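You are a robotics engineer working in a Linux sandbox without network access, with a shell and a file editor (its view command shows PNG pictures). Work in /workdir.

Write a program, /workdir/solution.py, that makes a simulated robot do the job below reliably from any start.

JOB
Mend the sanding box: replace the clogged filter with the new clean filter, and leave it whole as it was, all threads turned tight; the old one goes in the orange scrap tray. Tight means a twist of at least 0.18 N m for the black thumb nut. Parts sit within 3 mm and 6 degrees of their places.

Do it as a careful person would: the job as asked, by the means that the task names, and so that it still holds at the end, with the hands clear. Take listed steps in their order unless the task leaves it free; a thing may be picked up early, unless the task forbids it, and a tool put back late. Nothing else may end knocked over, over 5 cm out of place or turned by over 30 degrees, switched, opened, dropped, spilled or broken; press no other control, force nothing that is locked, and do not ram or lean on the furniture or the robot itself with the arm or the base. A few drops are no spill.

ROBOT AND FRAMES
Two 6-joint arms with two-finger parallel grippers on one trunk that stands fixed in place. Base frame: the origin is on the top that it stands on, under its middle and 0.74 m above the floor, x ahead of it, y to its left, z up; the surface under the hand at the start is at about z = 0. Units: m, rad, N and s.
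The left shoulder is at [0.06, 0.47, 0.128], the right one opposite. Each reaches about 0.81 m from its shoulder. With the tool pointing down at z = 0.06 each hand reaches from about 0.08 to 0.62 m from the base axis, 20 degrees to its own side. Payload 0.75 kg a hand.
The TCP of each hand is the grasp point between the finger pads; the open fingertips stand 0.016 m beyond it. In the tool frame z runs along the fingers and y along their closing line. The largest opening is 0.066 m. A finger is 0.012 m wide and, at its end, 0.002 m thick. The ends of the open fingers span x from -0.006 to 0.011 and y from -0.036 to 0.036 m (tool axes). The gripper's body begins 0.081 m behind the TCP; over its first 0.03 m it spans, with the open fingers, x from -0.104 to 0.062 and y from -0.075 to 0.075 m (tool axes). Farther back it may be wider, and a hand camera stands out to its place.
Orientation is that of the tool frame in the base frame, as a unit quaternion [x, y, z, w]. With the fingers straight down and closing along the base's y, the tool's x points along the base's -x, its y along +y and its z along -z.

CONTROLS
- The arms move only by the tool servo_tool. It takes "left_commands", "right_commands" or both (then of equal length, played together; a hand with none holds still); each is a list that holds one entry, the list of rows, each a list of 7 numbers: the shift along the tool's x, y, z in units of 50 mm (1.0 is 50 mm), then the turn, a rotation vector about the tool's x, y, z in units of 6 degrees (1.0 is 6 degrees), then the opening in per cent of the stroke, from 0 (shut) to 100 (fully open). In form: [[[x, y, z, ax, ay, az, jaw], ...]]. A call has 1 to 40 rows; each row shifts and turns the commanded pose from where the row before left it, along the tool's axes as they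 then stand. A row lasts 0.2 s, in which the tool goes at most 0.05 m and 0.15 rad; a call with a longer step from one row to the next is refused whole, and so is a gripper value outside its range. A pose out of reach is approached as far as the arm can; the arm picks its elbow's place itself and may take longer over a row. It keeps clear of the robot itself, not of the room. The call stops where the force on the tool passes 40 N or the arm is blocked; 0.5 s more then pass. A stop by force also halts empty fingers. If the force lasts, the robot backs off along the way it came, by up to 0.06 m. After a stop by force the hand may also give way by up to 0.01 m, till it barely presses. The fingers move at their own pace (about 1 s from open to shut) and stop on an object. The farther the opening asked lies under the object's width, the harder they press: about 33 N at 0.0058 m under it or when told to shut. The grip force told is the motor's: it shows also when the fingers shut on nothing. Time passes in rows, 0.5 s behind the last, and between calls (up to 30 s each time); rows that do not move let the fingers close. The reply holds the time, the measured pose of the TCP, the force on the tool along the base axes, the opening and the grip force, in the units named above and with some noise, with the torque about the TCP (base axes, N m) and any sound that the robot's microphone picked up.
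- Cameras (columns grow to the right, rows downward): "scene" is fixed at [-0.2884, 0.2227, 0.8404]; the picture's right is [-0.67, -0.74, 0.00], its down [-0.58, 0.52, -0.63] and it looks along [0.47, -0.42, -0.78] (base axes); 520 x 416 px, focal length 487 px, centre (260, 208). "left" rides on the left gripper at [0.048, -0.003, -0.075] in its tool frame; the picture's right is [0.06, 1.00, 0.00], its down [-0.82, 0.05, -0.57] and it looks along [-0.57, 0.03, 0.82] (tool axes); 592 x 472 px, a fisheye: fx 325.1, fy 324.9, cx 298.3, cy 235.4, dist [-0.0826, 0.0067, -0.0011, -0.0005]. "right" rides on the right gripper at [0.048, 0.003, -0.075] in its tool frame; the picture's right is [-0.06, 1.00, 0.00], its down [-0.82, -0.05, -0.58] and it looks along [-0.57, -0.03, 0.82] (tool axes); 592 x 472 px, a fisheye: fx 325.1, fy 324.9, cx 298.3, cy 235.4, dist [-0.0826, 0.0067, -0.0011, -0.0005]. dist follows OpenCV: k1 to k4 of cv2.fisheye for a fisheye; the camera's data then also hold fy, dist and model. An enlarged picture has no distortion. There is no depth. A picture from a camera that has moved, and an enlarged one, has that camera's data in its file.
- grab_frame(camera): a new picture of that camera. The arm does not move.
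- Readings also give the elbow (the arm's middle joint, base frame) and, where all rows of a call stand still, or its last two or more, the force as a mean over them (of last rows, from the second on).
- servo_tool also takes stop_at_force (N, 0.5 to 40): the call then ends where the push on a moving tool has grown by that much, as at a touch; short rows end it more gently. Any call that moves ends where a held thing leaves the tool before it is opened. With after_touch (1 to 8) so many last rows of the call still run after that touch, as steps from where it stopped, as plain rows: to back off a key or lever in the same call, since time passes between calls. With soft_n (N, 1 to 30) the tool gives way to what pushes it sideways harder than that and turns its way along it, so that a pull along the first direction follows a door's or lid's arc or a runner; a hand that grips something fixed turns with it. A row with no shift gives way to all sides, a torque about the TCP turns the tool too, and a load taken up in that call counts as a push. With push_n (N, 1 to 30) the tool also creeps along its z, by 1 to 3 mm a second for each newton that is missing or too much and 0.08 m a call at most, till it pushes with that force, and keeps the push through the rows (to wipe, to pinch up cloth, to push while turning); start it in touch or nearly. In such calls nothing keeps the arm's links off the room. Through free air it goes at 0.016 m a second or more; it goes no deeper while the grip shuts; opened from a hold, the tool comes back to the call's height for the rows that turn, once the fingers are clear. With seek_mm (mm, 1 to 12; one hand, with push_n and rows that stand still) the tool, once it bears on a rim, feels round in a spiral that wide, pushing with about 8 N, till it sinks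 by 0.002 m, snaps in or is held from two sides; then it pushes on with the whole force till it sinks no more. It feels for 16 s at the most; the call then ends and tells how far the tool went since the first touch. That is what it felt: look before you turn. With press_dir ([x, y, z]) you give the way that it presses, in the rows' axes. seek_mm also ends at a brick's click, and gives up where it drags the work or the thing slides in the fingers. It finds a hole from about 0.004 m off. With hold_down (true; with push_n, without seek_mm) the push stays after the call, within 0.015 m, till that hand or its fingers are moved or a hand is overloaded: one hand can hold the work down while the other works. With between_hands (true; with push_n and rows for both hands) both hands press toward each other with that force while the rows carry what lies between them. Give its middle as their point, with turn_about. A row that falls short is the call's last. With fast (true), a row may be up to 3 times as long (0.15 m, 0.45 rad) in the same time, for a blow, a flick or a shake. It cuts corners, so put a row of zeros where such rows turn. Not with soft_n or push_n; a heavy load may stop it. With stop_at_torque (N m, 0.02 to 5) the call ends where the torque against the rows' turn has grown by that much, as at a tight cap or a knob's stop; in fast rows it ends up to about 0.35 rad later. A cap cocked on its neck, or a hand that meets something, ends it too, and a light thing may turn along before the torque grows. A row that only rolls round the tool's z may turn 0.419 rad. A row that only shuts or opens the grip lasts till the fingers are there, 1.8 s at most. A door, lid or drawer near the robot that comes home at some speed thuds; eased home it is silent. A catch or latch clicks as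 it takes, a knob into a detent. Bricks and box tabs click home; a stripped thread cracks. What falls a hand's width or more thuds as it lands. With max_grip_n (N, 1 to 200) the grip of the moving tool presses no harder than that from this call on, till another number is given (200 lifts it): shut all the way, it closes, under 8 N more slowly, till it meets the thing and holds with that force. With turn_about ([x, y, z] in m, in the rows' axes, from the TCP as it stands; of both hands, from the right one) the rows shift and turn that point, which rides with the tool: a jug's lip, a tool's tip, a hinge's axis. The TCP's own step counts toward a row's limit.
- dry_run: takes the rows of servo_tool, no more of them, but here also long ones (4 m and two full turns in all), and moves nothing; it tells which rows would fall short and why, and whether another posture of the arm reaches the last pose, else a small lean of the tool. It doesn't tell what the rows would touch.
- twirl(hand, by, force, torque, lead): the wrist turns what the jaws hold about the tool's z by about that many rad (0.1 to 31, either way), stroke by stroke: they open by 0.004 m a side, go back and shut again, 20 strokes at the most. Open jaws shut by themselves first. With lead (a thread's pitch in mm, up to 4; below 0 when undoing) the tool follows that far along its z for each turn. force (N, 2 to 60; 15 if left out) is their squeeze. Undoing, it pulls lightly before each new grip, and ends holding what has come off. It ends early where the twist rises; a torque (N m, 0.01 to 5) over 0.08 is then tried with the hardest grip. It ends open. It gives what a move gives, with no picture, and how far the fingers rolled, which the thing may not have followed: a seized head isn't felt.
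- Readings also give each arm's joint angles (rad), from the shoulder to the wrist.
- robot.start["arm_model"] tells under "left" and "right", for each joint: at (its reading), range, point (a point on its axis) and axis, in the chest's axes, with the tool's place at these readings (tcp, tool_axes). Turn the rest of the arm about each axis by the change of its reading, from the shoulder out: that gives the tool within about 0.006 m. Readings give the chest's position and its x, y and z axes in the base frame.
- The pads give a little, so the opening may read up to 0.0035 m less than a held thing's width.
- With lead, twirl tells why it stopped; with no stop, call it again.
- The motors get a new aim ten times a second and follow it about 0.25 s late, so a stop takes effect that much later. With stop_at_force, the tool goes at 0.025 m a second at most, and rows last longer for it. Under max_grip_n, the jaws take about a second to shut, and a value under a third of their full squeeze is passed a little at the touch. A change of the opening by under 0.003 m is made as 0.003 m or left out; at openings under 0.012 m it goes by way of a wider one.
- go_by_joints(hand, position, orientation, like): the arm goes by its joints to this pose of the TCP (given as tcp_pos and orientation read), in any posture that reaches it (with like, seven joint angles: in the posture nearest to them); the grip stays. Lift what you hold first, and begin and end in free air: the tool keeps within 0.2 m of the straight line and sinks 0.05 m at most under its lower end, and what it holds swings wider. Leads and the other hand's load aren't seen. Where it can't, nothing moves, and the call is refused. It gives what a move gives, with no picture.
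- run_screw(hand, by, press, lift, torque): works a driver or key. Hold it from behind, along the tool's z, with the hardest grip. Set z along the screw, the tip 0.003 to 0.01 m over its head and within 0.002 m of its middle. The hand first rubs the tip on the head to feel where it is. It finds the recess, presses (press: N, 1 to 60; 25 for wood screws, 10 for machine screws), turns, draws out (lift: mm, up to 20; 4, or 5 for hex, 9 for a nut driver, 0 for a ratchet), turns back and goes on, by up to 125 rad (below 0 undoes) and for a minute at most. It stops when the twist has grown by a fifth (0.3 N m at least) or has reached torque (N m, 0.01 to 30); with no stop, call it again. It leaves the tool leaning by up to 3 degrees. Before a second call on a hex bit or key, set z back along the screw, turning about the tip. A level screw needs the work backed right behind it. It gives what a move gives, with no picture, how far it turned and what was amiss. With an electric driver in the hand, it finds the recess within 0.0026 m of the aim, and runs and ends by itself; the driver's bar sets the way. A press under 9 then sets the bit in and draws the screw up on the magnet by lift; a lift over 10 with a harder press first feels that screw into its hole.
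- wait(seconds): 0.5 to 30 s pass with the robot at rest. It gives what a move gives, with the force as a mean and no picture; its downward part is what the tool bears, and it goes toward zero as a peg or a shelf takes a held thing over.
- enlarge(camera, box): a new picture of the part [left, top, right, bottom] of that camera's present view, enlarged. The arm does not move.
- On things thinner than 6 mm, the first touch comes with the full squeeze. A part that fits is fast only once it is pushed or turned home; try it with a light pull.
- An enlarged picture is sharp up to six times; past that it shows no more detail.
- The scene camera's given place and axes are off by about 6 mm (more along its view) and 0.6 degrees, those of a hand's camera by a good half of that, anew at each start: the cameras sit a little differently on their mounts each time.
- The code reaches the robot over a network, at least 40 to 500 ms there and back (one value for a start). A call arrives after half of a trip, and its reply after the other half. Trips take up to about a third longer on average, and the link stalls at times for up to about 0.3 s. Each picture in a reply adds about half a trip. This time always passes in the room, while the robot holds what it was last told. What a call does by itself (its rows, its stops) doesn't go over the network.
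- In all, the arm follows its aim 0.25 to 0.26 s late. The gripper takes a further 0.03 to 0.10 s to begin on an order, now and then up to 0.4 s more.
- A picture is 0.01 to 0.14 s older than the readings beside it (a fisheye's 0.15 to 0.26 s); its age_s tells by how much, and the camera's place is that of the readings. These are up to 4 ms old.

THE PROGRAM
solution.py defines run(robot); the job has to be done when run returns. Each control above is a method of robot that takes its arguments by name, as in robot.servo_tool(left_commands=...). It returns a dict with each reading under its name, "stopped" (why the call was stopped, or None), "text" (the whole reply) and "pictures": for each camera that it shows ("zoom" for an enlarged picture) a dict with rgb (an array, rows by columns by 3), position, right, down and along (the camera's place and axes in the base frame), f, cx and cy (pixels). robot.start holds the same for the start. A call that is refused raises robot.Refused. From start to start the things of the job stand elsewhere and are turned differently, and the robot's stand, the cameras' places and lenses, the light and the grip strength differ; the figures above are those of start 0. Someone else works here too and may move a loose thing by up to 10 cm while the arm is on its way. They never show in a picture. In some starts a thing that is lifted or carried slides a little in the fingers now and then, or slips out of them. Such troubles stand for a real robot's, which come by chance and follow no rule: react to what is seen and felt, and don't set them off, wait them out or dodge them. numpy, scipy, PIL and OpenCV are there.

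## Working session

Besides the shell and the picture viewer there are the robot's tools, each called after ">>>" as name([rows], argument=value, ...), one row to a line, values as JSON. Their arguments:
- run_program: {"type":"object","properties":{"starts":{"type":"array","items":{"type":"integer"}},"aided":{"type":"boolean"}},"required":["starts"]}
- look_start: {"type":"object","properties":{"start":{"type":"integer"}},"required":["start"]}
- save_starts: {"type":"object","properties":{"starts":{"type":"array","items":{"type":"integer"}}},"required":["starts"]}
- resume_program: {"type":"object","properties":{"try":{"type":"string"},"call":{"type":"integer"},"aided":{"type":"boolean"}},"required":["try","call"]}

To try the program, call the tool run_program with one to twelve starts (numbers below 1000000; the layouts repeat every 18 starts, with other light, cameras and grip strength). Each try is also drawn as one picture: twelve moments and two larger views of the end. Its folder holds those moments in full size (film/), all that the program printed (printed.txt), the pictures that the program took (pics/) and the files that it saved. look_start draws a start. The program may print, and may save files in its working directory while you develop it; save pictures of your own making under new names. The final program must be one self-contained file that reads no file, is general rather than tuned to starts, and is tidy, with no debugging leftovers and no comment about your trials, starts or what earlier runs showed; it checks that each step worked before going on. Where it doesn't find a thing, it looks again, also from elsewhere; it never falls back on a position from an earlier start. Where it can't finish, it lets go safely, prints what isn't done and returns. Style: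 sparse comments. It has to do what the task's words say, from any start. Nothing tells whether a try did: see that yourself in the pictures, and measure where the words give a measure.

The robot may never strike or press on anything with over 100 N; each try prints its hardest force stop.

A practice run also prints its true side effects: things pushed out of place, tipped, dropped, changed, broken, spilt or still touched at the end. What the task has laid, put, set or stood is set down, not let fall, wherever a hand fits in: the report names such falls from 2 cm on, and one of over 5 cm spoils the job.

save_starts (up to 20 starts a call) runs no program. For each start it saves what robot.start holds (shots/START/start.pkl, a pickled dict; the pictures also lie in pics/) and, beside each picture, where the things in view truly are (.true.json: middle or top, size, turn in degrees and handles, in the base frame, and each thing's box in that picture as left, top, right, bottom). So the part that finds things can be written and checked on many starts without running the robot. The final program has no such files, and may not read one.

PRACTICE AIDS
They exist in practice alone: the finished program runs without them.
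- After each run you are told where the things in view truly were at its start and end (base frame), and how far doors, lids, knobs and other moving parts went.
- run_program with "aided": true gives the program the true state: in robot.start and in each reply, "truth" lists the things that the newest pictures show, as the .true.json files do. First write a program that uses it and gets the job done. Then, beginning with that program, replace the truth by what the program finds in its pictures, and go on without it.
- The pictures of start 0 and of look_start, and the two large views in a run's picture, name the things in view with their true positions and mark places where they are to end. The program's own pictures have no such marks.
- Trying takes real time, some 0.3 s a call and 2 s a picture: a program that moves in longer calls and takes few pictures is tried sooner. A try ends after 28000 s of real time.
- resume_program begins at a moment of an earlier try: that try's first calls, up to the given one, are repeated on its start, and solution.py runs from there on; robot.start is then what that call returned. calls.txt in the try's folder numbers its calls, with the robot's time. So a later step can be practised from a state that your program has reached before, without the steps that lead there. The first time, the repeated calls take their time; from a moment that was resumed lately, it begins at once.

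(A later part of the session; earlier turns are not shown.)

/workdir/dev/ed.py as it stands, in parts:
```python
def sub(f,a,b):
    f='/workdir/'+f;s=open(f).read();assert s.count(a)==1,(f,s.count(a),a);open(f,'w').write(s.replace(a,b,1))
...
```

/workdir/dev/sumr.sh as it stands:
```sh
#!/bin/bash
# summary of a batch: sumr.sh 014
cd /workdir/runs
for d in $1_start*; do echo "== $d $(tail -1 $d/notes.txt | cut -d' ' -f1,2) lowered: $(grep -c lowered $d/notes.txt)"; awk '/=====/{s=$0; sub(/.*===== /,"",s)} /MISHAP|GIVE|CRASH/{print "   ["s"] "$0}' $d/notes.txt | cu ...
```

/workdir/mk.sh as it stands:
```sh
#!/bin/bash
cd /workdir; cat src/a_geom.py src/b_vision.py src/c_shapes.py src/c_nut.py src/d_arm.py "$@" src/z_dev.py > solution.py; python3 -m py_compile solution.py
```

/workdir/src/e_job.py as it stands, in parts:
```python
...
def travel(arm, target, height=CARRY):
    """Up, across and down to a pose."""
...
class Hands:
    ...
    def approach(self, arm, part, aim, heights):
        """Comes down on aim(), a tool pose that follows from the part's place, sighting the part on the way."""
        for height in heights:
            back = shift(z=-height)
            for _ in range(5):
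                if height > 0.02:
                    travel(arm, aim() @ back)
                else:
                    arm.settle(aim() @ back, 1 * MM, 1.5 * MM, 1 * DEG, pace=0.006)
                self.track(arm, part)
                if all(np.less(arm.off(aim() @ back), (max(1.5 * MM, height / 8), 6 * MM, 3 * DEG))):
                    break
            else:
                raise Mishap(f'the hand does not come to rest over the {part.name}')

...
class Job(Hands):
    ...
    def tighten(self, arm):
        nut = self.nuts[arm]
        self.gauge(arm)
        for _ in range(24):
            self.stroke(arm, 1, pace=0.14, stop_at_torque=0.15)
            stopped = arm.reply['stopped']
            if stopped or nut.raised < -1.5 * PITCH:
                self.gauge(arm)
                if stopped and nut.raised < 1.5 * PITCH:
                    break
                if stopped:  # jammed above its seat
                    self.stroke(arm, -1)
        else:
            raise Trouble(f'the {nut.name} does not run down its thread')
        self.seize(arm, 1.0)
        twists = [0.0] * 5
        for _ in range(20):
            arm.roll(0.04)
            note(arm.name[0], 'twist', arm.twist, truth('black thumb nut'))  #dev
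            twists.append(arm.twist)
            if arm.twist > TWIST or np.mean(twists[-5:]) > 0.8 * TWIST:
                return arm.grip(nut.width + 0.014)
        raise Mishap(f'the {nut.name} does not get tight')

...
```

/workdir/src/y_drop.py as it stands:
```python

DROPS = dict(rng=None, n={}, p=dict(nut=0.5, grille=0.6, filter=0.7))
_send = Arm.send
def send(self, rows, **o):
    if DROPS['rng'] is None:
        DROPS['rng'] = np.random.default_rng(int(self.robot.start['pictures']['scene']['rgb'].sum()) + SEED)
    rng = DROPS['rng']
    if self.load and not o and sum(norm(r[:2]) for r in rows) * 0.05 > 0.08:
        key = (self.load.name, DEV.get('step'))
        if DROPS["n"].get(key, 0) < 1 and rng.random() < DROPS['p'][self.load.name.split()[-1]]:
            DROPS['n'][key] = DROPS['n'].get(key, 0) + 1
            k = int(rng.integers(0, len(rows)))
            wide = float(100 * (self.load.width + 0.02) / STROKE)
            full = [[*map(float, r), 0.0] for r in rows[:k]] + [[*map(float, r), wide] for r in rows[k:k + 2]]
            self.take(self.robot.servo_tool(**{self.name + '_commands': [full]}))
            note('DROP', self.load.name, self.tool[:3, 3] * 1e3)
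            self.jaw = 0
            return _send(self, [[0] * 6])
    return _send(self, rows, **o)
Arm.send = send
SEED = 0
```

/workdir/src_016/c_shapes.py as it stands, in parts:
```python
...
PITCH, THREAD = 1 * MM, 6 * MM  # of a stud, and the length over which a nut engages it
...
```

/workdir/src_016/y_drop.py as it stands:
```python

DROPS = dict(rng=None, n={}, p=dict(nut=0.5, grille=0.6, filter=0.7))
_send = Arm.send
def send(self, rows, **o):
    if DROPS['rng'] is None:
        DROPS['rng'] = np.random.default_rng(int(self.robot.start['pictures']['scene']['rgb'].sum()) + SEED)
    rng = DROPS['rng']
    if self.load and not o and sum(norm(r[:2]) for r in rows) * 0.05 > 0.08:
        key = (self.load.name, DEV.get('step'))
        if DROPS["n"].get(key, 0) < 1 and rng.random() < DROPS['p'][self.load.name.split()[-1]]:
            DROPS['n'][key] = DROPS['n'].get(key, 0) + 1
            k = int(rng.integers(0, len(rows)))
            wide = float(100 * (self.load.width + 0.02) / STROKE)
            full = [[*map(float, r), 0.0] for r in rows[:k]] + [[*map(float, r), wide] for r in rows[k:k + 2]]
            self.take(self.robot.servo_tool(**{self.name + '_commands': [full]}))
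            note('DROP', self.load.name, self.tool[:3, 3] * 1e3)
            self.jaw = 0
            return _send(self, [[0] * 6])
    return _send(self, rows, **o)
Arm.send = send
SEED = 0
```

>>> run_program(starts=[108,109,110,111,112,113,114,115,116,117,118,119], aided=false)

```text
start 108: the program ran to its end; ended at 1140 s after 755 calls; force stops 0; side effects: none; picture: runs/017_start108/film.png
truly, at the start (base frame, m): clean filter middle [0.106, -0.282, 0.03], turned -99.0 degrees; slatted grille middle [0.16, -0.045, 0.095], turned -90.0 degrees; black thumb nut middle [0.16, 0.033, 0.094], turned -90.0 degrees; black thumb nut middle [0.16, -0.123, 0.094], turned -90.0 degrees; clogged filter middle [0.16, -0.045, 0.062], turned -90.0 degrees; scrap tray top [0.185, 0.155, 0.014], turned -90.0 degrees; sanding box leaflet middle [0.532, -0.03, 0.133], turned -78.0 degrees; orange scrap tray middle [0.185, 0.155, 0.023], turned -90.0 degrees; sanding box middle [0.175, -0.045, 0.056], turned -90.0 degrees; repair board middle [0.21, -0.045, 0.005], turned -90.0 degrees
truly, at the end (base frame, m): clean filter middle [0.16, -0.045, 0.062], turned -90.0 degrees; slatted grille middle [0.16, -0.044, 0.094], turned -90.0 degrees; black thumb nut middle [0.16, 0.034, 0.094], turned -161.0 degrees; black thumb nut middle [0.16, -0.122, 0.094], turned -158.0 degrees; clogged filter middle [0.186, 0.154, 0.034], turned 1.0 degrees; scrap tray top [0.185, 0.155, 0.014], turned -90.0 degrees; orange scrap tray middle [0.185, 0.155, 0.023], turned -90.0 degrees; sanding box middle [0.175, -0.044, 0.056], turned -90.0 degrees; repair board middle [0.21, -0.045, 0.005], turned -90.0 degrees; sanding box leaflet middle [0.532,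 -0.03, 0.133], turned -78.0 degrees
The sanding box is mended.

start 109: the program ran to its end; ended at 1103 s after 736 calls; force stops 0; side effects: none; picture: runs/017_start109/film.png
truly, at the start (base frame, m): clean filter middle [0.163, -0.249, 0.03], turned 36.0 degrees; slatted grille middle [0.16, 0.005, 0.095], turned -90.0 degrees; black thumb nut middle [0.16, 0.083, 0.094], turned -90.0 degrees; black thumb nut middle [0.16, -0.073, 0.094], turned -90.0 degrees; clogged filter middle [0.16, 0.005, 0.062], turned -90.0 degrees; scrap tray top [0.185, 0.205, 0.014], turned -90.0 degrees; sanding box leaflet middle [0.482, 0.065, 0.133], turned -92.0 degrees; sanding box middle [0.175, 0.005, 0.056], turned -90.0 degrees; orange scrap tray middle [0.185, 0.205, 0.023], turned -90.0 degrees; repair board middle [0.21, 0.005, 0.005], turned -90.0 degrees
truly, at the end (base frame, m): clean filter middle [0.16, 0.006, 0.062], turned 90.0 degrees; slatted grille middle [0.161, 0.006, 0.094], turned -90.0 degrees; black thumb nut middle [0.16, 0.084, 0.094], turned -171.0 degrees; black thumb nut middle [0.16, -0.072, 0.094], turned -156.0 degrees; clogged filter middle [0.185, 0.205, 0.034], turned 0.0 degrees; scrap tray top [0.185, 0.205, 0.014], turned -90.0 degrees; orange scrap tray middle [0.185, 0.205, 0.023], turned -90.0 degrees; sanding box middle [0.175, 0.006, 0.056], turned -90.0 degrees; sanding box leaflet middle [0.482, 0.065, 0.133], turned -92.0 degrees; repair board middle [0.21, 0.005, 0.005], turned -90.0 degrees; folded blue t-shirt middle [0.31, 0.703, 0.031], turned -89.0 degrees
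Trying again: the grille slipped out of the fingers.
The sanding box is mended.

start 110: the program ran to its end; ended at 1205 s after 755 calls; force stops 0; side effects: none; picture: runs/017_start110/film.png
truly, at the start (base frame, m): clean filter middle [0.095, -0.295, 0.03], turned -145.0 degrees; slatted grille middle [0.16, -0.045, 0.095], turned -90.0 degrees; black thumb nut middle [0.16, 0.033, 0.094], turned -90.0 degrees; black thumb nut middle [0.16, -0.123, 0.094], turned -90.0 degrees; clogged filter middle [0.16, -0.045, 0.062], turned -90.0 degrees; scrap tray top [0.185, 0.155, 0.014], turned -90.0 degrees; sanding box middle [0.175, -0.045, 0.056], turned -90.0 degrees; repair board middle [0.21, -0.045, 0.005], turned -90.0 degrees; orange scrap tray middle [0.185, 0.155, 0.023], turned -90.0 degrees; sanding box leaflet middle [0.52, -0.134, 0.133], turned -102.0 degrees
truly, at the end (base frame, m): clean filter middle [0.161, -0.043, 0.062], turned -90.0 degrees; slatted grille middle [0.161, -0.043, 0.094], turned -90.0 degrees; black thumb nut middle [0.161, 0.034, 0.094], turned -160.0 degrees; black thumb nut middle [0.161, -0.122, 0.094], turned -166.0 degrees; clogged filter middle [0.185, 0.155, 0.034], turned -1.0 degrees; scrap tray top [0.186, 0.156, 0.014], turned -90.0 degrees; orange scrap tray middle [0.186, 0.156, 0.023], turned -90.0 degrees; sanding box middle [0.176, -0.044, 0.056], turned -90.0 degrees; sanding box leaflet middle [0.52, -0.134, 0.133], turned -102.0 degrees; repair board middle [0.21, -0.044, 0.005], turned -90.0 degrees; folded blue t-shirt middle [0.31, 0.653, 0.031], turned -89.0 degrees; folded blue t-shirt middle [0.313, 0.657, 0.01], turned -91.0 degrees
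The sanding box is mended.

start 111: the program ran to its end; ended at 1230 s after 767 calls; force stops 0; side effects: none; picture: runs/017_start111/film.png
truly, at the start (base frame, m): clean filter middle [0.081, -0.223, 0.03], turned 176.0 degrees; slatted grille middle [0.16, -0.045, 0.095], turned -90.0 degrees; black thumb nut middle [0.16, 0.033, 0.094], turned -90.0 degrees; black thumb nut middle [0.16, -0.123, 0.094], turned -90.0 degrees; clogged filter middle [0.16, -0.045, 0.062], turned -90.0 degrees; scrap tray top [0.185, 0.155, 0.014], turned -90.0 degrees; sanding box middle [0.175, -0.045, 0.056], turned -90.0 degrees; repair board middle [0.21, -0.045, 0.005], turned -90.0 degrees; sanding box leaflet middle [0.509, 0.057, 0.133], turned -91.0 degrees; orange scrap tray middle [0.185, 0.155, 0.023], turned -90.0 degrees
truly, at the end (base frame, m): clean filter middle [0.16, -0.044, 0.062], turned 90.0 degrees; slatted grille middle [0.161, -0.044, 0.094], turned -90.0 degrees; black thumb nut middle [0.16, 0.033, 0.094], turned -164.0 degrees; black thumb nut middle [0.16, -0.123, 0.094], turned -167.0 degrees; clogged filter middle [0.184, 0.154, 0.034], turned 0.0 degrees; scrap tray top [0.185, 0.155, 0.014], turned -90.0 degrees; orange scrap tray middle [0.185, 0.155, 0.023], turned -90.0 degrees; sanding box middle [0.175, -0.045, 0.056], turned -90.0 degrees; repair board middle [0.21, -0.045, 0.005], turned -90.0 degrees; folded blue t-shirt middle [0.31, 0.653, 0.031], turned -89.0 degrees; folded blue t-shirt middle [0.313, 0.657, 0.01], turned -91.0 degrees; sanding box leaflet middle [0.509, 0.057, 0.133], turned -91.0 degrees
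The sanding box is mended.

start 112: the program ran to its end; ended at 1310 s after 845 calls; force stops 0; side effects: none; picture: runs/017_start112/film.png
truly, at the start (base frame, m): clean filter middle [0.124, -0.289, 0.03], turned -55.0 degrees; slatted grille middle [0.16, -0.045, 0.095], turned -90.0 degrees; black thumb nut middle [0.16, 0.033, 0.094], turned -90.0 degrees; black thumb nut middle [0.16, -0.123, 0.094], turned -90.0 degrees; clogged filter middle [0.16, -0.045, 0.062], turned -90.0 degrees; scrap tray top [0.185, 0.155, 0.014], turned -90.0 degrees; sanding box middle [0.175, -0.045, 0.056], turned -90.0 degrees; repair board middle [0.21, -0.045, 0.005], turned -90.0 degrees; sanding box leaflet middle [0.498, -0.077, 0.133], turned -88.0 degrees; orange scrap tray middle [0.185, 0.155, 0.023], turned -90.0 degrees
truly, at the end (base frame, m): clean filter middle [0.161, -0.043, 0.062], turned -90.0 degrees; slatted grille middle [0.161, -0.042, 0.094], turned -90.0 degrees; black thumb nut middle [0.16, 0.035, 0.094], turned -155.0 degrees; black thumb nut middle [0.161, -0.121, 0.094], turned -154.0 degrees; clogged filter middle [0.185, 0.155, 0.034], turned 0.0 degrees; scrap tray top [0.185, 0.156, 0.014], turned -90.0 degrees; orange scrap tray middle [0.185, 0.156, 0.023], turned -90.0 degrees; sanding box middle [0.176, -0.043, 0.056], turned -90.0 degrees; repair board middle [0.21, -0.044, 0.005], turned -90.0 degrees; sanding box leaflet middle [0.498, -0.077, 0.133], turned -88.0 degrees
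Trying again: lost sight of the grille.
The sanding box is mended.

start 113: the program ran to its end; ended at 1228 s after 817 calls; force stops 0; side effects: none; picture: runs/017_start113/film.png
truly, at the start (base frame, m): clean filter middle [0.165, -0.328, 0.029], turned -48.0 degrees; slatted grille middle [0.16, -0.045, 0.095], turned -90.0 degrees; black thumb nut middle [0.16, 0.033, 0.094], turned -90.0 degrees; black thumb nut middle [0.16, -0.123, 0.094], turned -90.0 degrees; clogged filter middle [0.16, -0.045, 0.062], turned -90.0 degrees; scrap tray top [0.185, 0.155, 0.014], turned -90.0 degrees; sanding box middle [0.175, -0.045, 0.056], turned -90.0 degrees; repair board middle [0.21, -0.045, 0.005], turned -90.0 degrees; orange scrap tray middle [0.185, 0.155, 0.023], turned -90.0 degrees; sanding box leaflet middle [0.514, -0.126, 0.133], turned -80.0 degrees
truly, at the end (base frame, m): clean filter middle [0.161, -0.044, 0.062], turned -90.0 degrees; slatted grille middle [0.161, -0.045, 0.094], turned -90.0 degrees; black thumb nut middle [0.161, 0.033, 0.094], turned -155.0 degrees; black thumb nut middle [0.16, -0.123, 0.094], turned -158.0 degrees; clogged filter middle [0.184, 0.154, 0.034], turned -1.0 degrees; scrap tray top [0.185, 0.155, 0.014], turned -90.0 degrees; orange scrap tray middle [0.185, 0.155, 0.023], turned -90.0 degrees; sanding box middle [0.176, -0.045, 0.056], turned -90.0 degrees; repair board middle [0.21, -0.045, 0.005], turned -90.0 degrees; sanding box leaflet middle [0.514, -0.126, 0.133], turned -80.0 degrees; folded blue t-shirt middle [0.31, 0.653, 0.031], turned -89.0 degrees; folded blue t-shirt middle [0.313, 0.657, 0.01], turned -91.0 degrees
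Trying again: the hand does not come to rest over the box.
The sanding box is mended.

start 114: the program ran to its end; ended at 1122 s after 742 calls; force stops 0; side effects: none; picture: runs/017_start114/film.png
truly, at the start (base frame, m): clean filter middle [0.098, -0.294, 0.03], turned 144.0 degrees; slatted grille middle [0.16, -0.045, 0.095], turned -90.0 degrees; black thumb nut middle [0.16, 0.033, 0.094], turned -90.0 degrees; black thumb nut middle [0.16, -0.123, 0.094], turned -90.0 degrees; clogged filter middle [0.16, -0.045, 0.062], turned -90.0 degrees; scrap tray top [0.185, 0.155, 0.014], turned -90.0 degrees; sanding box middle [0.175, -0.045, 0.056], turned -90.0 degrees; sanding box leaflet middle [0.494, -0.037, 0.133], turned -98.0 degrees; repair board middle [0.21, -0.045, 0.005], turned -90.0 degrees; orange scrap tray middle [0.185, 0.155, 0.023], turned -90.0 degrees
truly, at the end (base frame, m): clean filter middle [0.161, -0.044, 0.062], turned 90.0 degrees; slatted grille middle [0.16, -0.045, 0.094], turned -90.0 degrees; black thumb nut middle [0.16, 0.034, 0.094], turned -161.0 degrees; black thumb nut middle [0.16, -0.122, 0.094], turned -152.0 degrees; clogged filter middle [0.186, 0.154, 0.034], turned 0.0 degrees; scrap tray top [0.185, 0.155, 0.014], turned -90.0 degrees; orange scrap tray middle [0.185, 0.155, 0.023], turned -90.0 degrees; sanding box middle [0.175, -0.044, 0.056], turned -90.0 degrees; repair board middle [0.21, -0.045, 0.005], turned -90.0 degrees; folded blue t-shirt middle [0.31, 0.653, 0.031], turned -89.0 degrees; folded blue t-shirt middle [0.313, 0.657, 0.01], turned -91.0 degrees; sanding box leaflet middle [0.494, -0.037, 0.133], turned -98.0 degrees
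The sanding box is mended.

start 115: the program ran to its end; ended at 1095 s after 730 calls; force stops 0; side effects: none; picture: runs/017_start115/film.png
truly, at the start (base frame, m): clean filter middle [0.083, -0.286, 0.03], turned -15.0 degrees; slatted grille middle [0.16, -0.045, 0.095], turned -90.0 degrees; black thumb nut middle [0.16, 0.033, 0.094], turned -90.0 degrees; black thumb nut middle [0.16, -0.123, 0.094], turned -90.0 degrees; clogged filter middle [0.16, -0.045, 0.062], turned -90.0 degrees; scrap tray top [0.185, 0.155, 0.014], turned -90.0 degrees; folded blue t-shirt middle [0.31, 0.653, 0.031], turned -89.0 degrees; folded blue t-shirt middle [0.313, 0.657, 0.01], turned -91.0 degrees; sanding box leaflet middle [0.518, -0.08, 0.133], turned -80.0 degrees; sanding box middle [0.175, -0.045, 0.056], turned -90.0 degrees; repair board middle [0.21, -0.045, 0.005], turned -90.0 degrees
truly, at the end (base frame, m): clean filter middle [0.161, -0.043, 0.062], turned -90.0 degrees; slatted grille middle [0.16, -0.043, 0.094], turned -90.0 degrees; black thumb nut middle [0.16, 0.034, 0.094], turned -157.0 degrees; black thumb nut middle [0.161, -0.122, 0.094], turned -176.0 degrees; clogged filter middle [0.185, 0.154, 0.034], turned 0.0 degrees; scrap tray top [0.185, 0.156, 0.014], turned -90.0 degrees; orange scrap tray middle [0.185, 0.156, 0.023], turned -90.0 degrees; sanding box middle [0.175, -0.044, 0.056], turned -90.0 degrees; repair board middle [0.21, -0.044, 0.005], turned -90.0 degrees; folded blue t-shirt middle [0.31, 0.653, 0.031], turned -89.0 degrees; sanding box leaflet middle [0.518, -0.08, 0.133], turned -80.0 degrees; folded blue t-shirt middle [0.313, 0.657, 0.01], turned -91.0 degrees
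The sanding box is mended.

start 116: the program ran to its end; ended at 1081 s after 787 calls; force stops 0; side effects: none; picture: runs/017_start116/film.png
truly, at the start (base frame, m): clean filter middle [0.138, -0.323, 0.03], turned -50.0 degrees; slatted grille middle [0.16, -0.045, 0.095], turned -90.0 degrees; black thumb nut middle [0.16, 0.033, 0.094], turned -90.0 degrees; black thumb nut middle [0.16, -0.123, 0.094], turned -90.0 degrees; clogged filter middle [0.16, -0.045, 0.062], turned -90.0 degrees; scrap tray top [0.185, 0.155, 0.014], turned -90.0 degrees; sanding box middle [0.175, -0.045, 0.056], turned -90.0 degrees; sanding box leaflet middle [0.491, 0.037, 0.133], turned -91.0 degrees; repair board middle [0.21, -0.045, 0.005], turned -90.0 degrees; orange scrap tray middle [0.185, 0.155, 0.023], turned -90.0 degrees
truly, at the end (base frame, m): clean filter middle [0.161, -0.044, 0.062], turned -90.0 degrees; slatted grille middle [0.161, -0.043, 0.094], turned -90.0 degrees; black thumb nut middle [0.161, 0.035, 0.094], turned -165.0 degrees; black thumb nut middle [0.16, -0.121, 0.094], turned -173.0 degrees; clogged filter middle [0.184, 0.157, 0.034], turned -1.0 degrees; scrap tray top [0.186, 0.156, 0.014], turned -90.0 degrees; orange scrap tray middle [0.186, 0.156, 0.023], turned -90.0 degrees; sanding box middle [0.176, -0.043, 0.056], turned -90.0 degrees; repair board middle [0.211, -0.044, 0.005], turned -90.0 degrees; sanding box leaflet middle [0.491, 0.037, 0.133], turned -91.0 degrees
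The sanding box is mended.

start 117: the program ran to its end; ended at 1486 s after 807 calls; force stops 0; side effects: none; picture: runs/017_start117/film.png
truly, at the start (base frame, m): clean filter middle [0.114, -0.312, 0.03], turned -40.0 degrees; slatted grille middle [0.16, -0.045, 0.095], turned -90.0 degrees; black thumb nut middle [0.16, 0.033, 0.094], turned -90.0 degrees; black thumb nut middle [0.16, -0.123, 0.094], turned -90.0 degrees; clogged filter middle [0.16, -0.045, 0.062], turned -90.0 degrees; scrap tray top [0.185, 0.155, 0.014], turned -90.0 degrees; sanding box middle [0.175, -0.045, 0.056], turned -90.0 degrees; repair board middle [0.21, -0.045, 0.005], turned -90.0 degrees; sanding box leaflet middle [0.526, -0.003, 0.133], turned -99.0 degrees; orange scrap tray middle [0.185, 0.155, 0.023], turned -90.0 degrees
truly, at the end (base frame, m): clean filter middle [0.161, -0.044, 0.062], turned -90.0 degrees; slatted grille middle [0.162, -0.044, 0.094], turned -90.0 degrees; black thumb nut middle [0.161, 0.033, 0.094], turned -170.0 degrees; black thumb nut middle [0.161, -0.123, 0.094], turned -165.0 degrees; clogged filter middle [0.186, 0.153, 0.034], turned 0.0 degrees; scrap tray top [0.186, 0.155, 0.014], turned -90.0 degrees; orange scrap tray middle [0.186, 0.155, 0.023], turned -90.0 degrees; sanding box middle [0.176, -0.045, 0.056], turned -90.0 degrees; repair board middle [0.211, -0.045, 0.005], turned -90.0 degrees; folded blue t-shirt middle [0.31, 0.653, 0.031], turned -89.0 degrees; folded blue t-shirt middle [0.313, 0.657, 0.01], turned -91.0 degrees
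Trying again: the grille slipped out of the fingers.
Trying again: the clean filter slipped out of the fingers.
The sanding box is mended.

start 118: the program ran to its end; ended at 1132 s after 767 calls; force stops 0; side effects: none; picture: runs/017_start118/film.png
truly, at the start (base frame, m): clean filter middle [0.184, -0.269, 0.03], turned -145.0 degrees; slatted grille middle [0.16, -0.045, 0.095], turned -90.0 degrees; black thumb nut middle [0.16, 0.033, 0.094], turned -90.0 degrees; black thumb nut middle [0.16, -0.123, 0.094], turned -90.0 degrees; clogged filter middle [0.16, -0.045, 0.062], turned -90.0 degrees; scrap tray top [0.185, 0.155, 0.014], turned -90.0 degrees; sanding box middle [0.175, -0.045, 0.056], turned -90.0 degrees; sanding box leaflet middle [0.508, 0.012, 0.133], turned -99.0 degrees; repair board middle [0.21, -0.045, 0.005], turned -90.0 degrees; orange scrap tray middle [0.185, 0.155, 0.023], turned -90.0 degrees
truly, at the end (base frame, m): clean filter middle [0.161, -0.045, 0.062], turned -90.0 degrees; slatted grille middle [0.161, -0.046, 0.094], turned -90.0 degrees; black thumb nut middle [0.161, 0.032, 0.094], turned -169.0 degrees; black thumb nut middle [0.16, -0.124, 0.094], turned -158.0 degrees; clogged filter middle [0.184, 0.155, 0.034], turned 0.0 degrees; scrap tray top [0.185, 0.155, 0.014], turned -90.0 degrees; orange scrap tray middle [0.185, 0.155, 0.023], turned -90.0 degrees; sanding box middle [0.175, -0.046, 0.056], turned -90.0 degrees; repair board middle [0.21, -0.045, 0.005], turned -90.0 degrees; folded blue t-shirt middle [0.31, 0.653, 0.031], turned -89.0 degrees; folded blue t-shirt middle [0.313, 0.657, 0.01], turned -91.0 degrees; sanding box leaflet middle [0.508, 0.012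, 0.133], turned -99.0 degrees
The sanding box is mended.

start 119: the program ran to its end; ended at 1093 s after 769 calls; force stops 0; side effects: none; picture: runs/017_start119/film.png
truly, at the start (base frame, m): clean filter middle [0.126, -0.231, 0.03], turned 24.0 degrees; slatted grille middle [0.16, -0.045, 0.095], turned -90.0 degrees; black thumb nut middle [0.16, 0.033, 0.094], turned -90.0 degrees; black thumb nut middle [0.16, -0.123, 0.094], turned -90.0 degrees; clogged filter middle [0.16, -0.045, 0.062], turned -90.0 degrees; scrap tray top [0.185, 0.155, 0.014], turned -90.0 degrees; sanding box leaflet middle [0.496, -0.017, 0.133], turned -92.0 degrees; sanding box middle [0.175, -0.045, 0.056], turned -90.0 degrees; repair board middle [0.21, -0.045, 0.005], turned -90.0 degrees; orange scrap tray middle [0.185, 0.155, 0.023], turned -90.0 degrees
truly, at the end (base frame, m): clean filter middle [0.161, -0.044, 0.062], turned 89.0 degrees; slatted grille middle [0.161, -0.044, 0.094], turned -90.0 degrees; black thumb nut middle [0.161, 0.034, 0.094], turned -163.0 degrees; black thumb nut middle [0.16, -0.122, 0.094], turned -162.0 degrees; clogged filter middle [0.187, 0.156, 0.034], turned 1.0 degrees; scrap tray top [0.186, 0.155, 0.014], turned -90.0 degrees; orange scrap tray middle [0.186, 0.155, 0.023], turned -90.0 degrees; sanding box middle [0.176, -0.044, 0.056], turned -90.0 degrees; repair board middle [0.21, -0.045, 0.005], turned -90.0 degrees; sanding box leaflet middle [0.496, -0.017, 0.133], turned -92.0 degrees
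The sanding box is mended.
```

```bash
cd /workdir; dev/sumr.sh 017; for d in runs/017_start*; do echo $d; awk '/twist/{printf "%s%s ", $3, $5} /=====.*right nut/{print ""} END{print ""}' $d/notes.txt | grep -v '^$'; done; grep -il "crack" runs/017*/*.txt
```

```text
== 017_start108 749 1129 lowered: 9
== 017_start109 730 1093 lowered: 8
   [taking off the grille] 248 366 MISHAP the grille slipped out of the fingers
== 017_start110 749 1194 lowered: 10
== 017_start111 761 1219 lowered: 10
== 017_start112 839 1299 lowered: 9
   [fitting the grille] 407 611 MISHAP lost sight of the grille
== 017_start113 811 1218 lowered: 10
   [fitting the grille] 429 627 MISHAP the hand does not come to rest over the box
== 017_start114 736 1112 lowered: 11
== 017_start115 723 1083 lowered: 10
== 017_start116 780 1070 lowered: 10
== 017_start117 801 1474 lowered: 10
   [taking off the grille] 249 457 MISHAP the grille slipped out of the fingers
   [fitting the clean filter] 373 692 MISHAP the clean filter slipped out of the fingers
== 017_start118 761 1121 lowered: 12
== 017_start119 762 1082 lowered: 8
runs/017_start108
l0.28 l0.31 l0.35 l0.36 l0.4 
r0.28 r0.29 r0.36 r0.39 
runs/017_start109
l0.26 l0.25 l0.23 l0.04 l0.26 l0.27 l0.32 l0.31 l0.33 
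r0.16 r0.21 r0.25 r0.31 r0.28 r0.34 r0.31 
runs/017_start110
l0.26 l0.29 l0.28 l0.32 l0.38 
r0.23 r0.25 r0.27 r0.24 r0.31 r0.33 r0.38 
runs/017_start111
l0.2 l0.19 l0.32 l0.34 l0.39 
r0.25 r0.24 r0.2 r0.19 r0.16 r0.25 r0.35 r0.36 r0.36 
runs/017_start112
l0.26 l0.28 l0.31 l0.35 l0.34 
r0.2 r0.26 r0.26 r0.31 r0.3 r0.39 
runs/017_start113
l0.21 l0.23 l0.26 l0.3 l0.34 l0.35 
r0.24 r0.29 r0.34 r0.34 r0.35 
runs/017_start114
l0.26 l0.3 l0.29 l0.31 l0.4 
r0.23 r0.2 r0.29 r0.27 r0.24 r0.18 r0.22 r0.25 r0.3 r0.3 r0.38 
runs/017_start115
l0.32 l0.32 l0.37 
r0.26 r0.26 r0.3 r0.36 r0.28 
runs/017_start116
l0.21 l0.29 l0.31 l0.35 l0.38 
r0.22 r0.27 r0.22 r0.06 r0.2 r0.27 r0.31 r0.31 r0.36 
runs/017_start117
l0.11 l0.14 l0.22 l0.21 l0.31 l0.24 l0.31 l0.35 l0.4 
r0.25 r0.32 r0.35 r0.35 r0.41 
runs/017_start118
l0.19 l0.24 l0.28 l0.25 l0.34 l0.3 l0.35 
r0.34 r0.34 r0.35 r0.38 
runs/017_start119
l0.14 l0.24 l0.26 l0.29 l0.32 l0.33 
r0.24 r0.26 r0.3 r0.31 r0.33 
```

View /workdir/runs/017_start117/film.png

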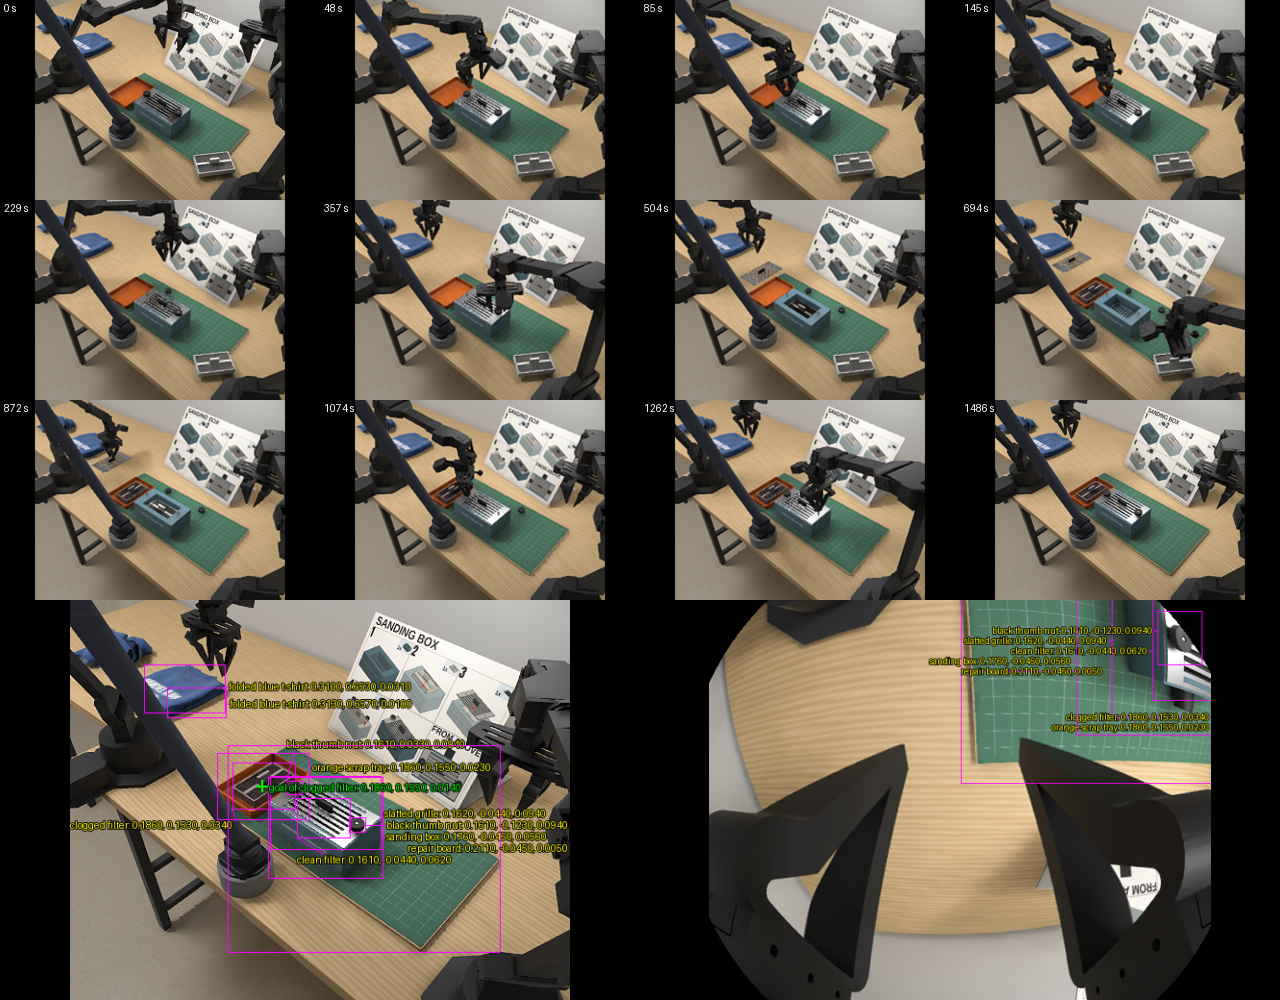

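```bash
cd /workdir; for d in runs/017_start*; do echo $d; awk '/=====.*tightening/{p=1; print ""} p&&/stroke/{printf "%s ", $(NF-1)}' $d/notes.txt | grep -v '^$'; echo; done
```

```text
runs/017_start108
0.07 0.06 0.07 0.05 0.05 0.07 0.11 -0.22 
0.08 0.07 0.06 0.07 0.03 0.02 0.13 -0.16 

runs/017_start109
0.06 0.03 0.04 0.04 0.05 0.02 0.0 -0.23 
0.07 0.05 0.05 0.08 0.02 -0.01 0.09 -0.12 

runs/017_start110
0.02 0.06 0.05 0.03 0.02 0.04 0.12 -0.21 
0.03 0.05 0.02 0.01 0.07 0.03 0.09 -0.17 

runs/017_start111
0.0 0.02 0.01 0.07 0.04 0.03 0.1 -0.27 
0.04 0.06 0.06 0.05 0.03 0.03 0.02 -0.15 

runs/017_start112
0.04 0.04 0.04 0.01 0.05 0.05 0.15 -0.18 -0.04 0.19 -0.23 -0.03 -0.23 -0.06 -0.2 -0.05 -0.22 
0.0 0.03 0.04 0.04 0.02 0.05 0.09 -0.15 

runs/017_start113
0.05 0.08 0.03 0.06 0.06 0.04 0.1 -0.15 
0.02 0.03 0.05 0.08 0.01 0.07 0.1 -0.19 

runs/017_start114
0.04 0.01 0.04 0.04 0.03 0.04 0.16 -0.19 
0.02 0.0 0.03 0.02 0.03 0.05 0.08 -0.1 

runs/017_start115
0.05 0.05 0.04 0.06 0.05 0.03 0.15 -0.23 
0.08 0.01 0.06 0.06 0.05 0.09 0.04 -0.21 

runs/017_start116
0.04 0.0 0.04 0.06 0.01 0.08 0.1 -0.23 
-0.01 0.07 0.06 0.0 0.06 0.07 0.04 -0.23 

runs/017_start117
0.02 0.06 0.04 0.04 0.03 -0.01 0.0 -0.23 
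0.06 0.0 0.04 0.07 0.05 0.06 0.1 -0.15 

runs/017_start118
0.04 0.03 0.07 -0.02 0.04 0.04 0.03 -0.2 
0.02 0.02 0.02 0.04 -0.01 0.07 0.15 -0.24 

runs/017_start119
0.01 0.05 0.03 0.04 0.05 0.06 0.09 -0.18 
0.02 0.03 0.0 0.02 0.03 0.04 0.05 -0.22 
```

```bash
cd /workdir; awk '/=====.*tightening the left/{p=1} /=====.*tightening the right/{p=0} p' runs/017_start112/notes.txt | grep -v "sees" | cut -c1-190 | tail -40; echo; grep -B12 -A8 MISHAP runs/017_start113/notes.txt | cut -c1-190;  echo; grep -B8 -A8 MISHAP runs/017_start112/notes.txt | cut -c1-190
```

```text
472 710 stance [269.95   0.  ] axis [0. 0. 1.] []
483 723 l grips left nut 26.2 [-0.63  0.56  0.25  0.08 -0.19  0.  ]
488 730 l feels left nut 0.73 73 [-0.67  0.09  0.35  0.11  0.07 -0.  ]
491 734 l feels left nut 0.7 74 [-0.61  0.09  0.24  0.13  0.13  0.  ]
504 750 l lowered left nut [ 0.36  0.38  8.16 -0.13 -0.22  0.12] aim 6.0 [ 0.7 -1.6 11.6] []
507 752 l feels left nut 0.69 73 [-0.64  0.09  0.31  0.12  0.12  0.  ]
521 769 l lowered left nut [-0.31 -0.53  0.26 -0.01  0.07 -0.1 ] aim 0.0 [-0.4 -0.9  7.1] []
528 774 l nut height 0.43 94 [ 0.1  -0.71  8.17] []
534 789 l stroke 7.31 5.39 26.5 [ 0.51 -0.14 10.91] [-0.6  0.3  6. ] 0.04 []
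541 807 l stroke 6.45 5.39 26.2 [ 0.43 -0.31 11.79] [-0.8 -0.1  5.1] 0.04 []
549 825 l stroke 5.6 5.39 26.7 [ 0.22 -0.48 13.33] [ 0.5 -0.4  6.8] 0.04 []
557 844 l stroke 4.74 5.39 26.7 [-0.87 -1.21 10.61] [-1.4  0.8  8.6] 0.01 []
571 869 l stroke 3.88 5.4 26.2 [ 0.24 -0.73 10.27] [-1.  -0.8  9.8] 0.05 []
578 887 l stroke 3.02 5.39 26.2 [ 1.51  0.49 11.88] [ 0.4  0.6 10.7] 0.05 []
586 905 l stroke 2.17 5.39 26.7 [ 0.64 -0.43 12.18] [ 0.9 -2.2  5.4] 0.15 []
594 915 left stopped stopped in row 3 (left hand): the torque grew by the amount asked; the commanded pose is now the measured one
594 915 l stroke 2.15 0.09 26.7 [-0.47  0.31  8.84] [-1.   1.9 -2.1] -0.18 []
599 919 l nut height 0.46 94 [ 0.15 -0.8   2.34] []
604 928 l stroke 3.2 -5.38 26.7 [ 0.07  0.06 10.4 ] [-1.4  3.9  6.4] -0.04 []
610 941 l stroke 2.34 5.39 26.7 [ 0.37 -0.57  8.68] [-1.4  2.8  8.5] 0.19 []
617 952 left stopped stopped in row 3 (left hand): the torque grew by the amount asked; the commanded pose is now the measured one
617 952 l stroke 2.32 0.09 26.2 [ 0.75 -0.37  8.24] [0.9 0.6 0.9] -0.23 []
624 958 l nut height 0.45 94 [ 0.08 -0.79  1.82] []
633 971 l stroke 2.68 -5.38 26.2 [ 0.52 -0.42 11.2 ] [-1.1  0.4 -0.2] -0.03 []
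640 986 left stopped stopped in row 39 (left hand): the torque grew by the amount asked; the commanded pose is now the measured one
640 986 l stroke 1.84 5.29 26.2 [ 0.18 -0.08  9.07] [-0.2  1.6 -1.5] -0.23 []
647 993 l nut height 0.47 94 [ 0.08 -0.83  1.6 ] []
653 1003 l stroke 2.46 -5.38 26.5 [ 0.   -0.06  9.78] [-0.2 -4.3  0.3] -0.06 []
661 1018 left stopped stopped in row 39 (left hand): the torque grew by the amount asked; the commanded pose is now the measured one
661 1018 l stroke 1.61 5.34 26.2 [ 0.56 -0.34  7.11] [ 0.4  1.6 -1.9] -0.2 []
666 1022 l nut height 0.46 94 [ 0.04 -0.55  2.75] []
673 1034 l stroke 3.6 -5.39 26.2 [-0.52 -0.11 10.22] [ 1.6 -5.3 -0.4] -0.05 []
681 1049 left stopped stopped in row 39 (left hand): the torque grew by the amount asked; the commanded pose is now the measured one
681 1049 l stroke 2.76 5.31 26.2 [ 0.82 -0.6  10.28] [-0.1  1.9 -1.7] -0.22 []
687 1054 l nut height 0.46 94 [ 0.06 -0.94  0.92] []
694 1064 l twist 0.26 []
695 1064 l twist 0.28 []
696 1066 l twist 0.31 []
697 1066 l twist 0.35 []
698 1067 l twist 0.34 []

408 601 ends [-76.86  -0.11   1.62  79.14  -0.17   1.28]
414 609 r sees clean filter 0.84 240 [153.58 -32.87  65.75] 88.69 tilt 0.46 err [-3.53 -0.03 -0.79]
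415 609 r sees box 0.74 142 [153.48 -33.44  86.55] 88.72 tilt 0.26 err [-3.53 -0.03 -0.79]
415 609 check clean filter [-0.09  0.59  0.7 ] 0.46 -0.03
417 616 ===== fitting the grille
420 622 l sees box 0.79 324 [157.41 -40.8   80.24] 89.24 tilt 0.24 err [ 0.14 -2.97 -3.76]
423 626 l sees box 0.7 225 [158.66 -40.14  80.43] 89.31 tilt 0.25 err [ 0.26 -2.77 -3.76]
425 627 l sees box 0.61 219 [159.05 -40.2   80.29] 89.54 tilt 0.25 err [ 0.16 -2.99 -3.76]
426 627 l sees box 0.61 218 [159.2  -40.24  80.62] 89.57 tilt 0.08 err [ 0.15 -3.25 -3.76]
427 627 l sees box 0.62 218 [159.09 -40.18  80.63] 89.56 tilt 0.12 err [ 0.22 -3.21 -3.76]
428 627 l sees box 0.6 218 [159.06 -40.22  80.56] 89.57 tilt 0.04 err [ 0.2  -3.09 -3.76]
429 627 l sees box 0.64 219 [159.05 -40.06  80.64] 89.6 tilt 0.04 err [ 0.16 -3.09 -3.76]
429 627 MISHAP the hand does not come to rest over the box
436 639 l sees box 0.74 324 [157.65 -40.83  81.11] 89.14 tilt 0.2 err [ 0.15 -3.13 -3.76]
439 643 l sees box 0.7 237 [159.06 -39.98  79.94] 89.27 tilt 0.32 err [ 0.13 -3.32 -3.76]
442 646 l sees box 0.67 225 [159.06 -40.3   81.07] 89.53 tilt 0.35 err [-0.   -3.03 -3.75]
445 652 l sees grille 0.75 573 [271.06 321.92   2.32] -1.3 tilt 2.74 err [ 0.19 -3.32 -3.76]
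448 657 l sees grille 0.7 382 [269.82 326.96   1.22] -0.49 tilt 2.51 err [ 0.19 -3.32 -3.76]
451 661 l sees grille 0.7 342 [270.5  328.34   2.14] -0.09 tilt 2.63 err [ 0.19 -3.32 -3.76]
454 665 l sees grille 0.66 312 [270.14 329.62   2.25] 0.22 tilt 2.58 err [ 0.19 -3.32 -3.76]
455 667 l grips grille 5.2 [-0.43  0.05  0.27  0.2  -0.1   0.71]

389 584 ===== fitting the grille
392 590 l sees box 0.76 313 [158.49 -47.43  83.76] 89.97 tilt 0.72 err [ 0.54 -0.48  3.26]
395 594 l sees box 0.72 239 [157.74 -46.16  83.49] 90.06 tilt 0.2 err [ 1.26 -0.52  3.26]
397 596 l sees box 0.63 219 [157.34 -46.09  82.65] 90.02 tilt 0.28 err [ 1.07 -0.45  3.26]
401 603 l sees grille 0.74 573 [271.31 323.52   1.59] -0.04 tilt 1.07 err [ 0.97 -0.7   3.26]
404 608 l sees grille 0.7 394 [271.65 325.29   0.4 ] -0.05 tilt 1.29 err [ 0.97 -0.7   3.26]
406 611 l sees grille 0.23 345 [271.3  331.63   0.71] -0.27 tilt 1.67 err [ 0.97 -0.7   3.26]
407 611 l sees grille 0.37 366 [303.3  355.56   3.89] -0.72 tilt 3.63 err [ 0.97 -0.7   3.26]
407 611 MISHAP lost sight of the grille
416 627 l sees box 0.66 324 [158.61 -46.52  84.73] 90.28 tilt 0.37 err [ 0.97 -0.7   3.26]
419 631 l sees box 0.74 238 [158.01 -47.05  82.52] 90.07 tilt 0.36 err [ 0.66 -0.5   3.26]
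421 633 l sees box 0.64 223 [158.03 -46.42  83.05] 90.14 tilt 0.12 err [ 1.02 -0.53  3.26]
424 639 l sees grille 0.63 551 [313.8  368.46   3.94] -0.33 tilt 0.84 err [ 1.11 -0.6   3.26]
427 645 l sees grille 0.68 384 [313.53 368.51   1.24] -0.45 tilt 1.61 err [ 1.11 -0.6   3.26]
429 648 l sees grille 0.69 340 [312.34 368.61   1.2 ] -0.38 tilt 1.48 err [ 1.11 -0.6   3.26]
432 651 l sees grille 0.65 324 [312.26 368.33   1.45] -0.32 tilt 1.5 err [ 1.11 -0.6   3.26]
433 652 l grips grille 5.1 [-0.61  0.01  0.43 -0.2  -0.13  0.22]
```

```bash
cd /workdir; python3 - <<'E'
import glob,re,numpy as np
first=[];seat=[]
for f in sorted(glob.glob('runs/01[3-7]*/notes.txt')):
    L=open(f).read().split('\n');on=False
    for i,l in enumerate(L):
        if '=====' in l: on='tightening' in l; n=0
        if on and 'nut height' in l:
            z=float(re.findall(r'\[([^\]]*)\]',l)[0].split()[2])
            if n==0:first.append(z)
            elif 'stroke' in L[i-1] or any('stopped' in x for x in L[i-4:i]): seat.append(z)
            n+=1
print(np.sort(first).round(1));print(np.sort(seat).round(1))
E
```

```text
[4.8 4.9 5.1 5.2 5.3 5.3 5.3 5.4 5.4 5.4 5.4 5.4 5.5 5.5 5.5 5.6 5.6 5.6
 5.6 5.7 5.7 5.8 5.8 5.8 5.8 5.8 5.9 5.9 5.9 5.9 6.  6.  6.  6.  6.  6.
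 6.  6.1 6.1 6.2 6.2 6.3 6.3 6.4 6.4 6.5 6.5 6.5 6.6 6.6 6.6 6.7 6.7 6.7
 6.7 6.8 6.8 7.  7.2 7.6 8.2]
[-1.3 -0.8 -0.8 -0.7 -0.6 -0.6 -0.6 -0.5 -0.5 -0.5 -0.5 -0.4 -0.4 -0.4
 -0.4 -0.3 -0.3 -0.3 -0.2 -0.1 -0.1 -0.1 -0.1 -0.  -0.  -0.  -0.  -0.
 -0.   0.   0.   0.1  0.1  0.1  0.2  0.2  0.2  0.2  0.2  0.2  0.2  0.3
  0.3  0.4  0.4  0.4  0.4  0.5  0.6  0.6  0.6  0.7  0.7  0.8  0.8  0.9
  0.9  1.   1.1  1.2  1.5  1.6  1.8  2.3  2.4  2.8]
```

```bash
cd /workdir; python3 - <<'E'
exec(open('dev/ed.py').read())
sub('src/e_job.py','if stopped and nut.raised < 1.5 * PITCH:','if stopped and nut.raised < 0.6 * THREAD:')
sub('src/e_job.py','''                if height > 0.02:
                    travel(arm, aim() @ back)''','''                if height > 0.025:
                    travel(arm, aim() @ back)''')
E
cat > src/y_big.py <<'E'

DROPS['p'].update(nut=0.0, grille=0.6, filter=0.7); SEED = 2
E
./mk.sh src/e_job.py src/y_drop.py src/y_big.py; cp -r src src_017
```

```text
(no output)
```

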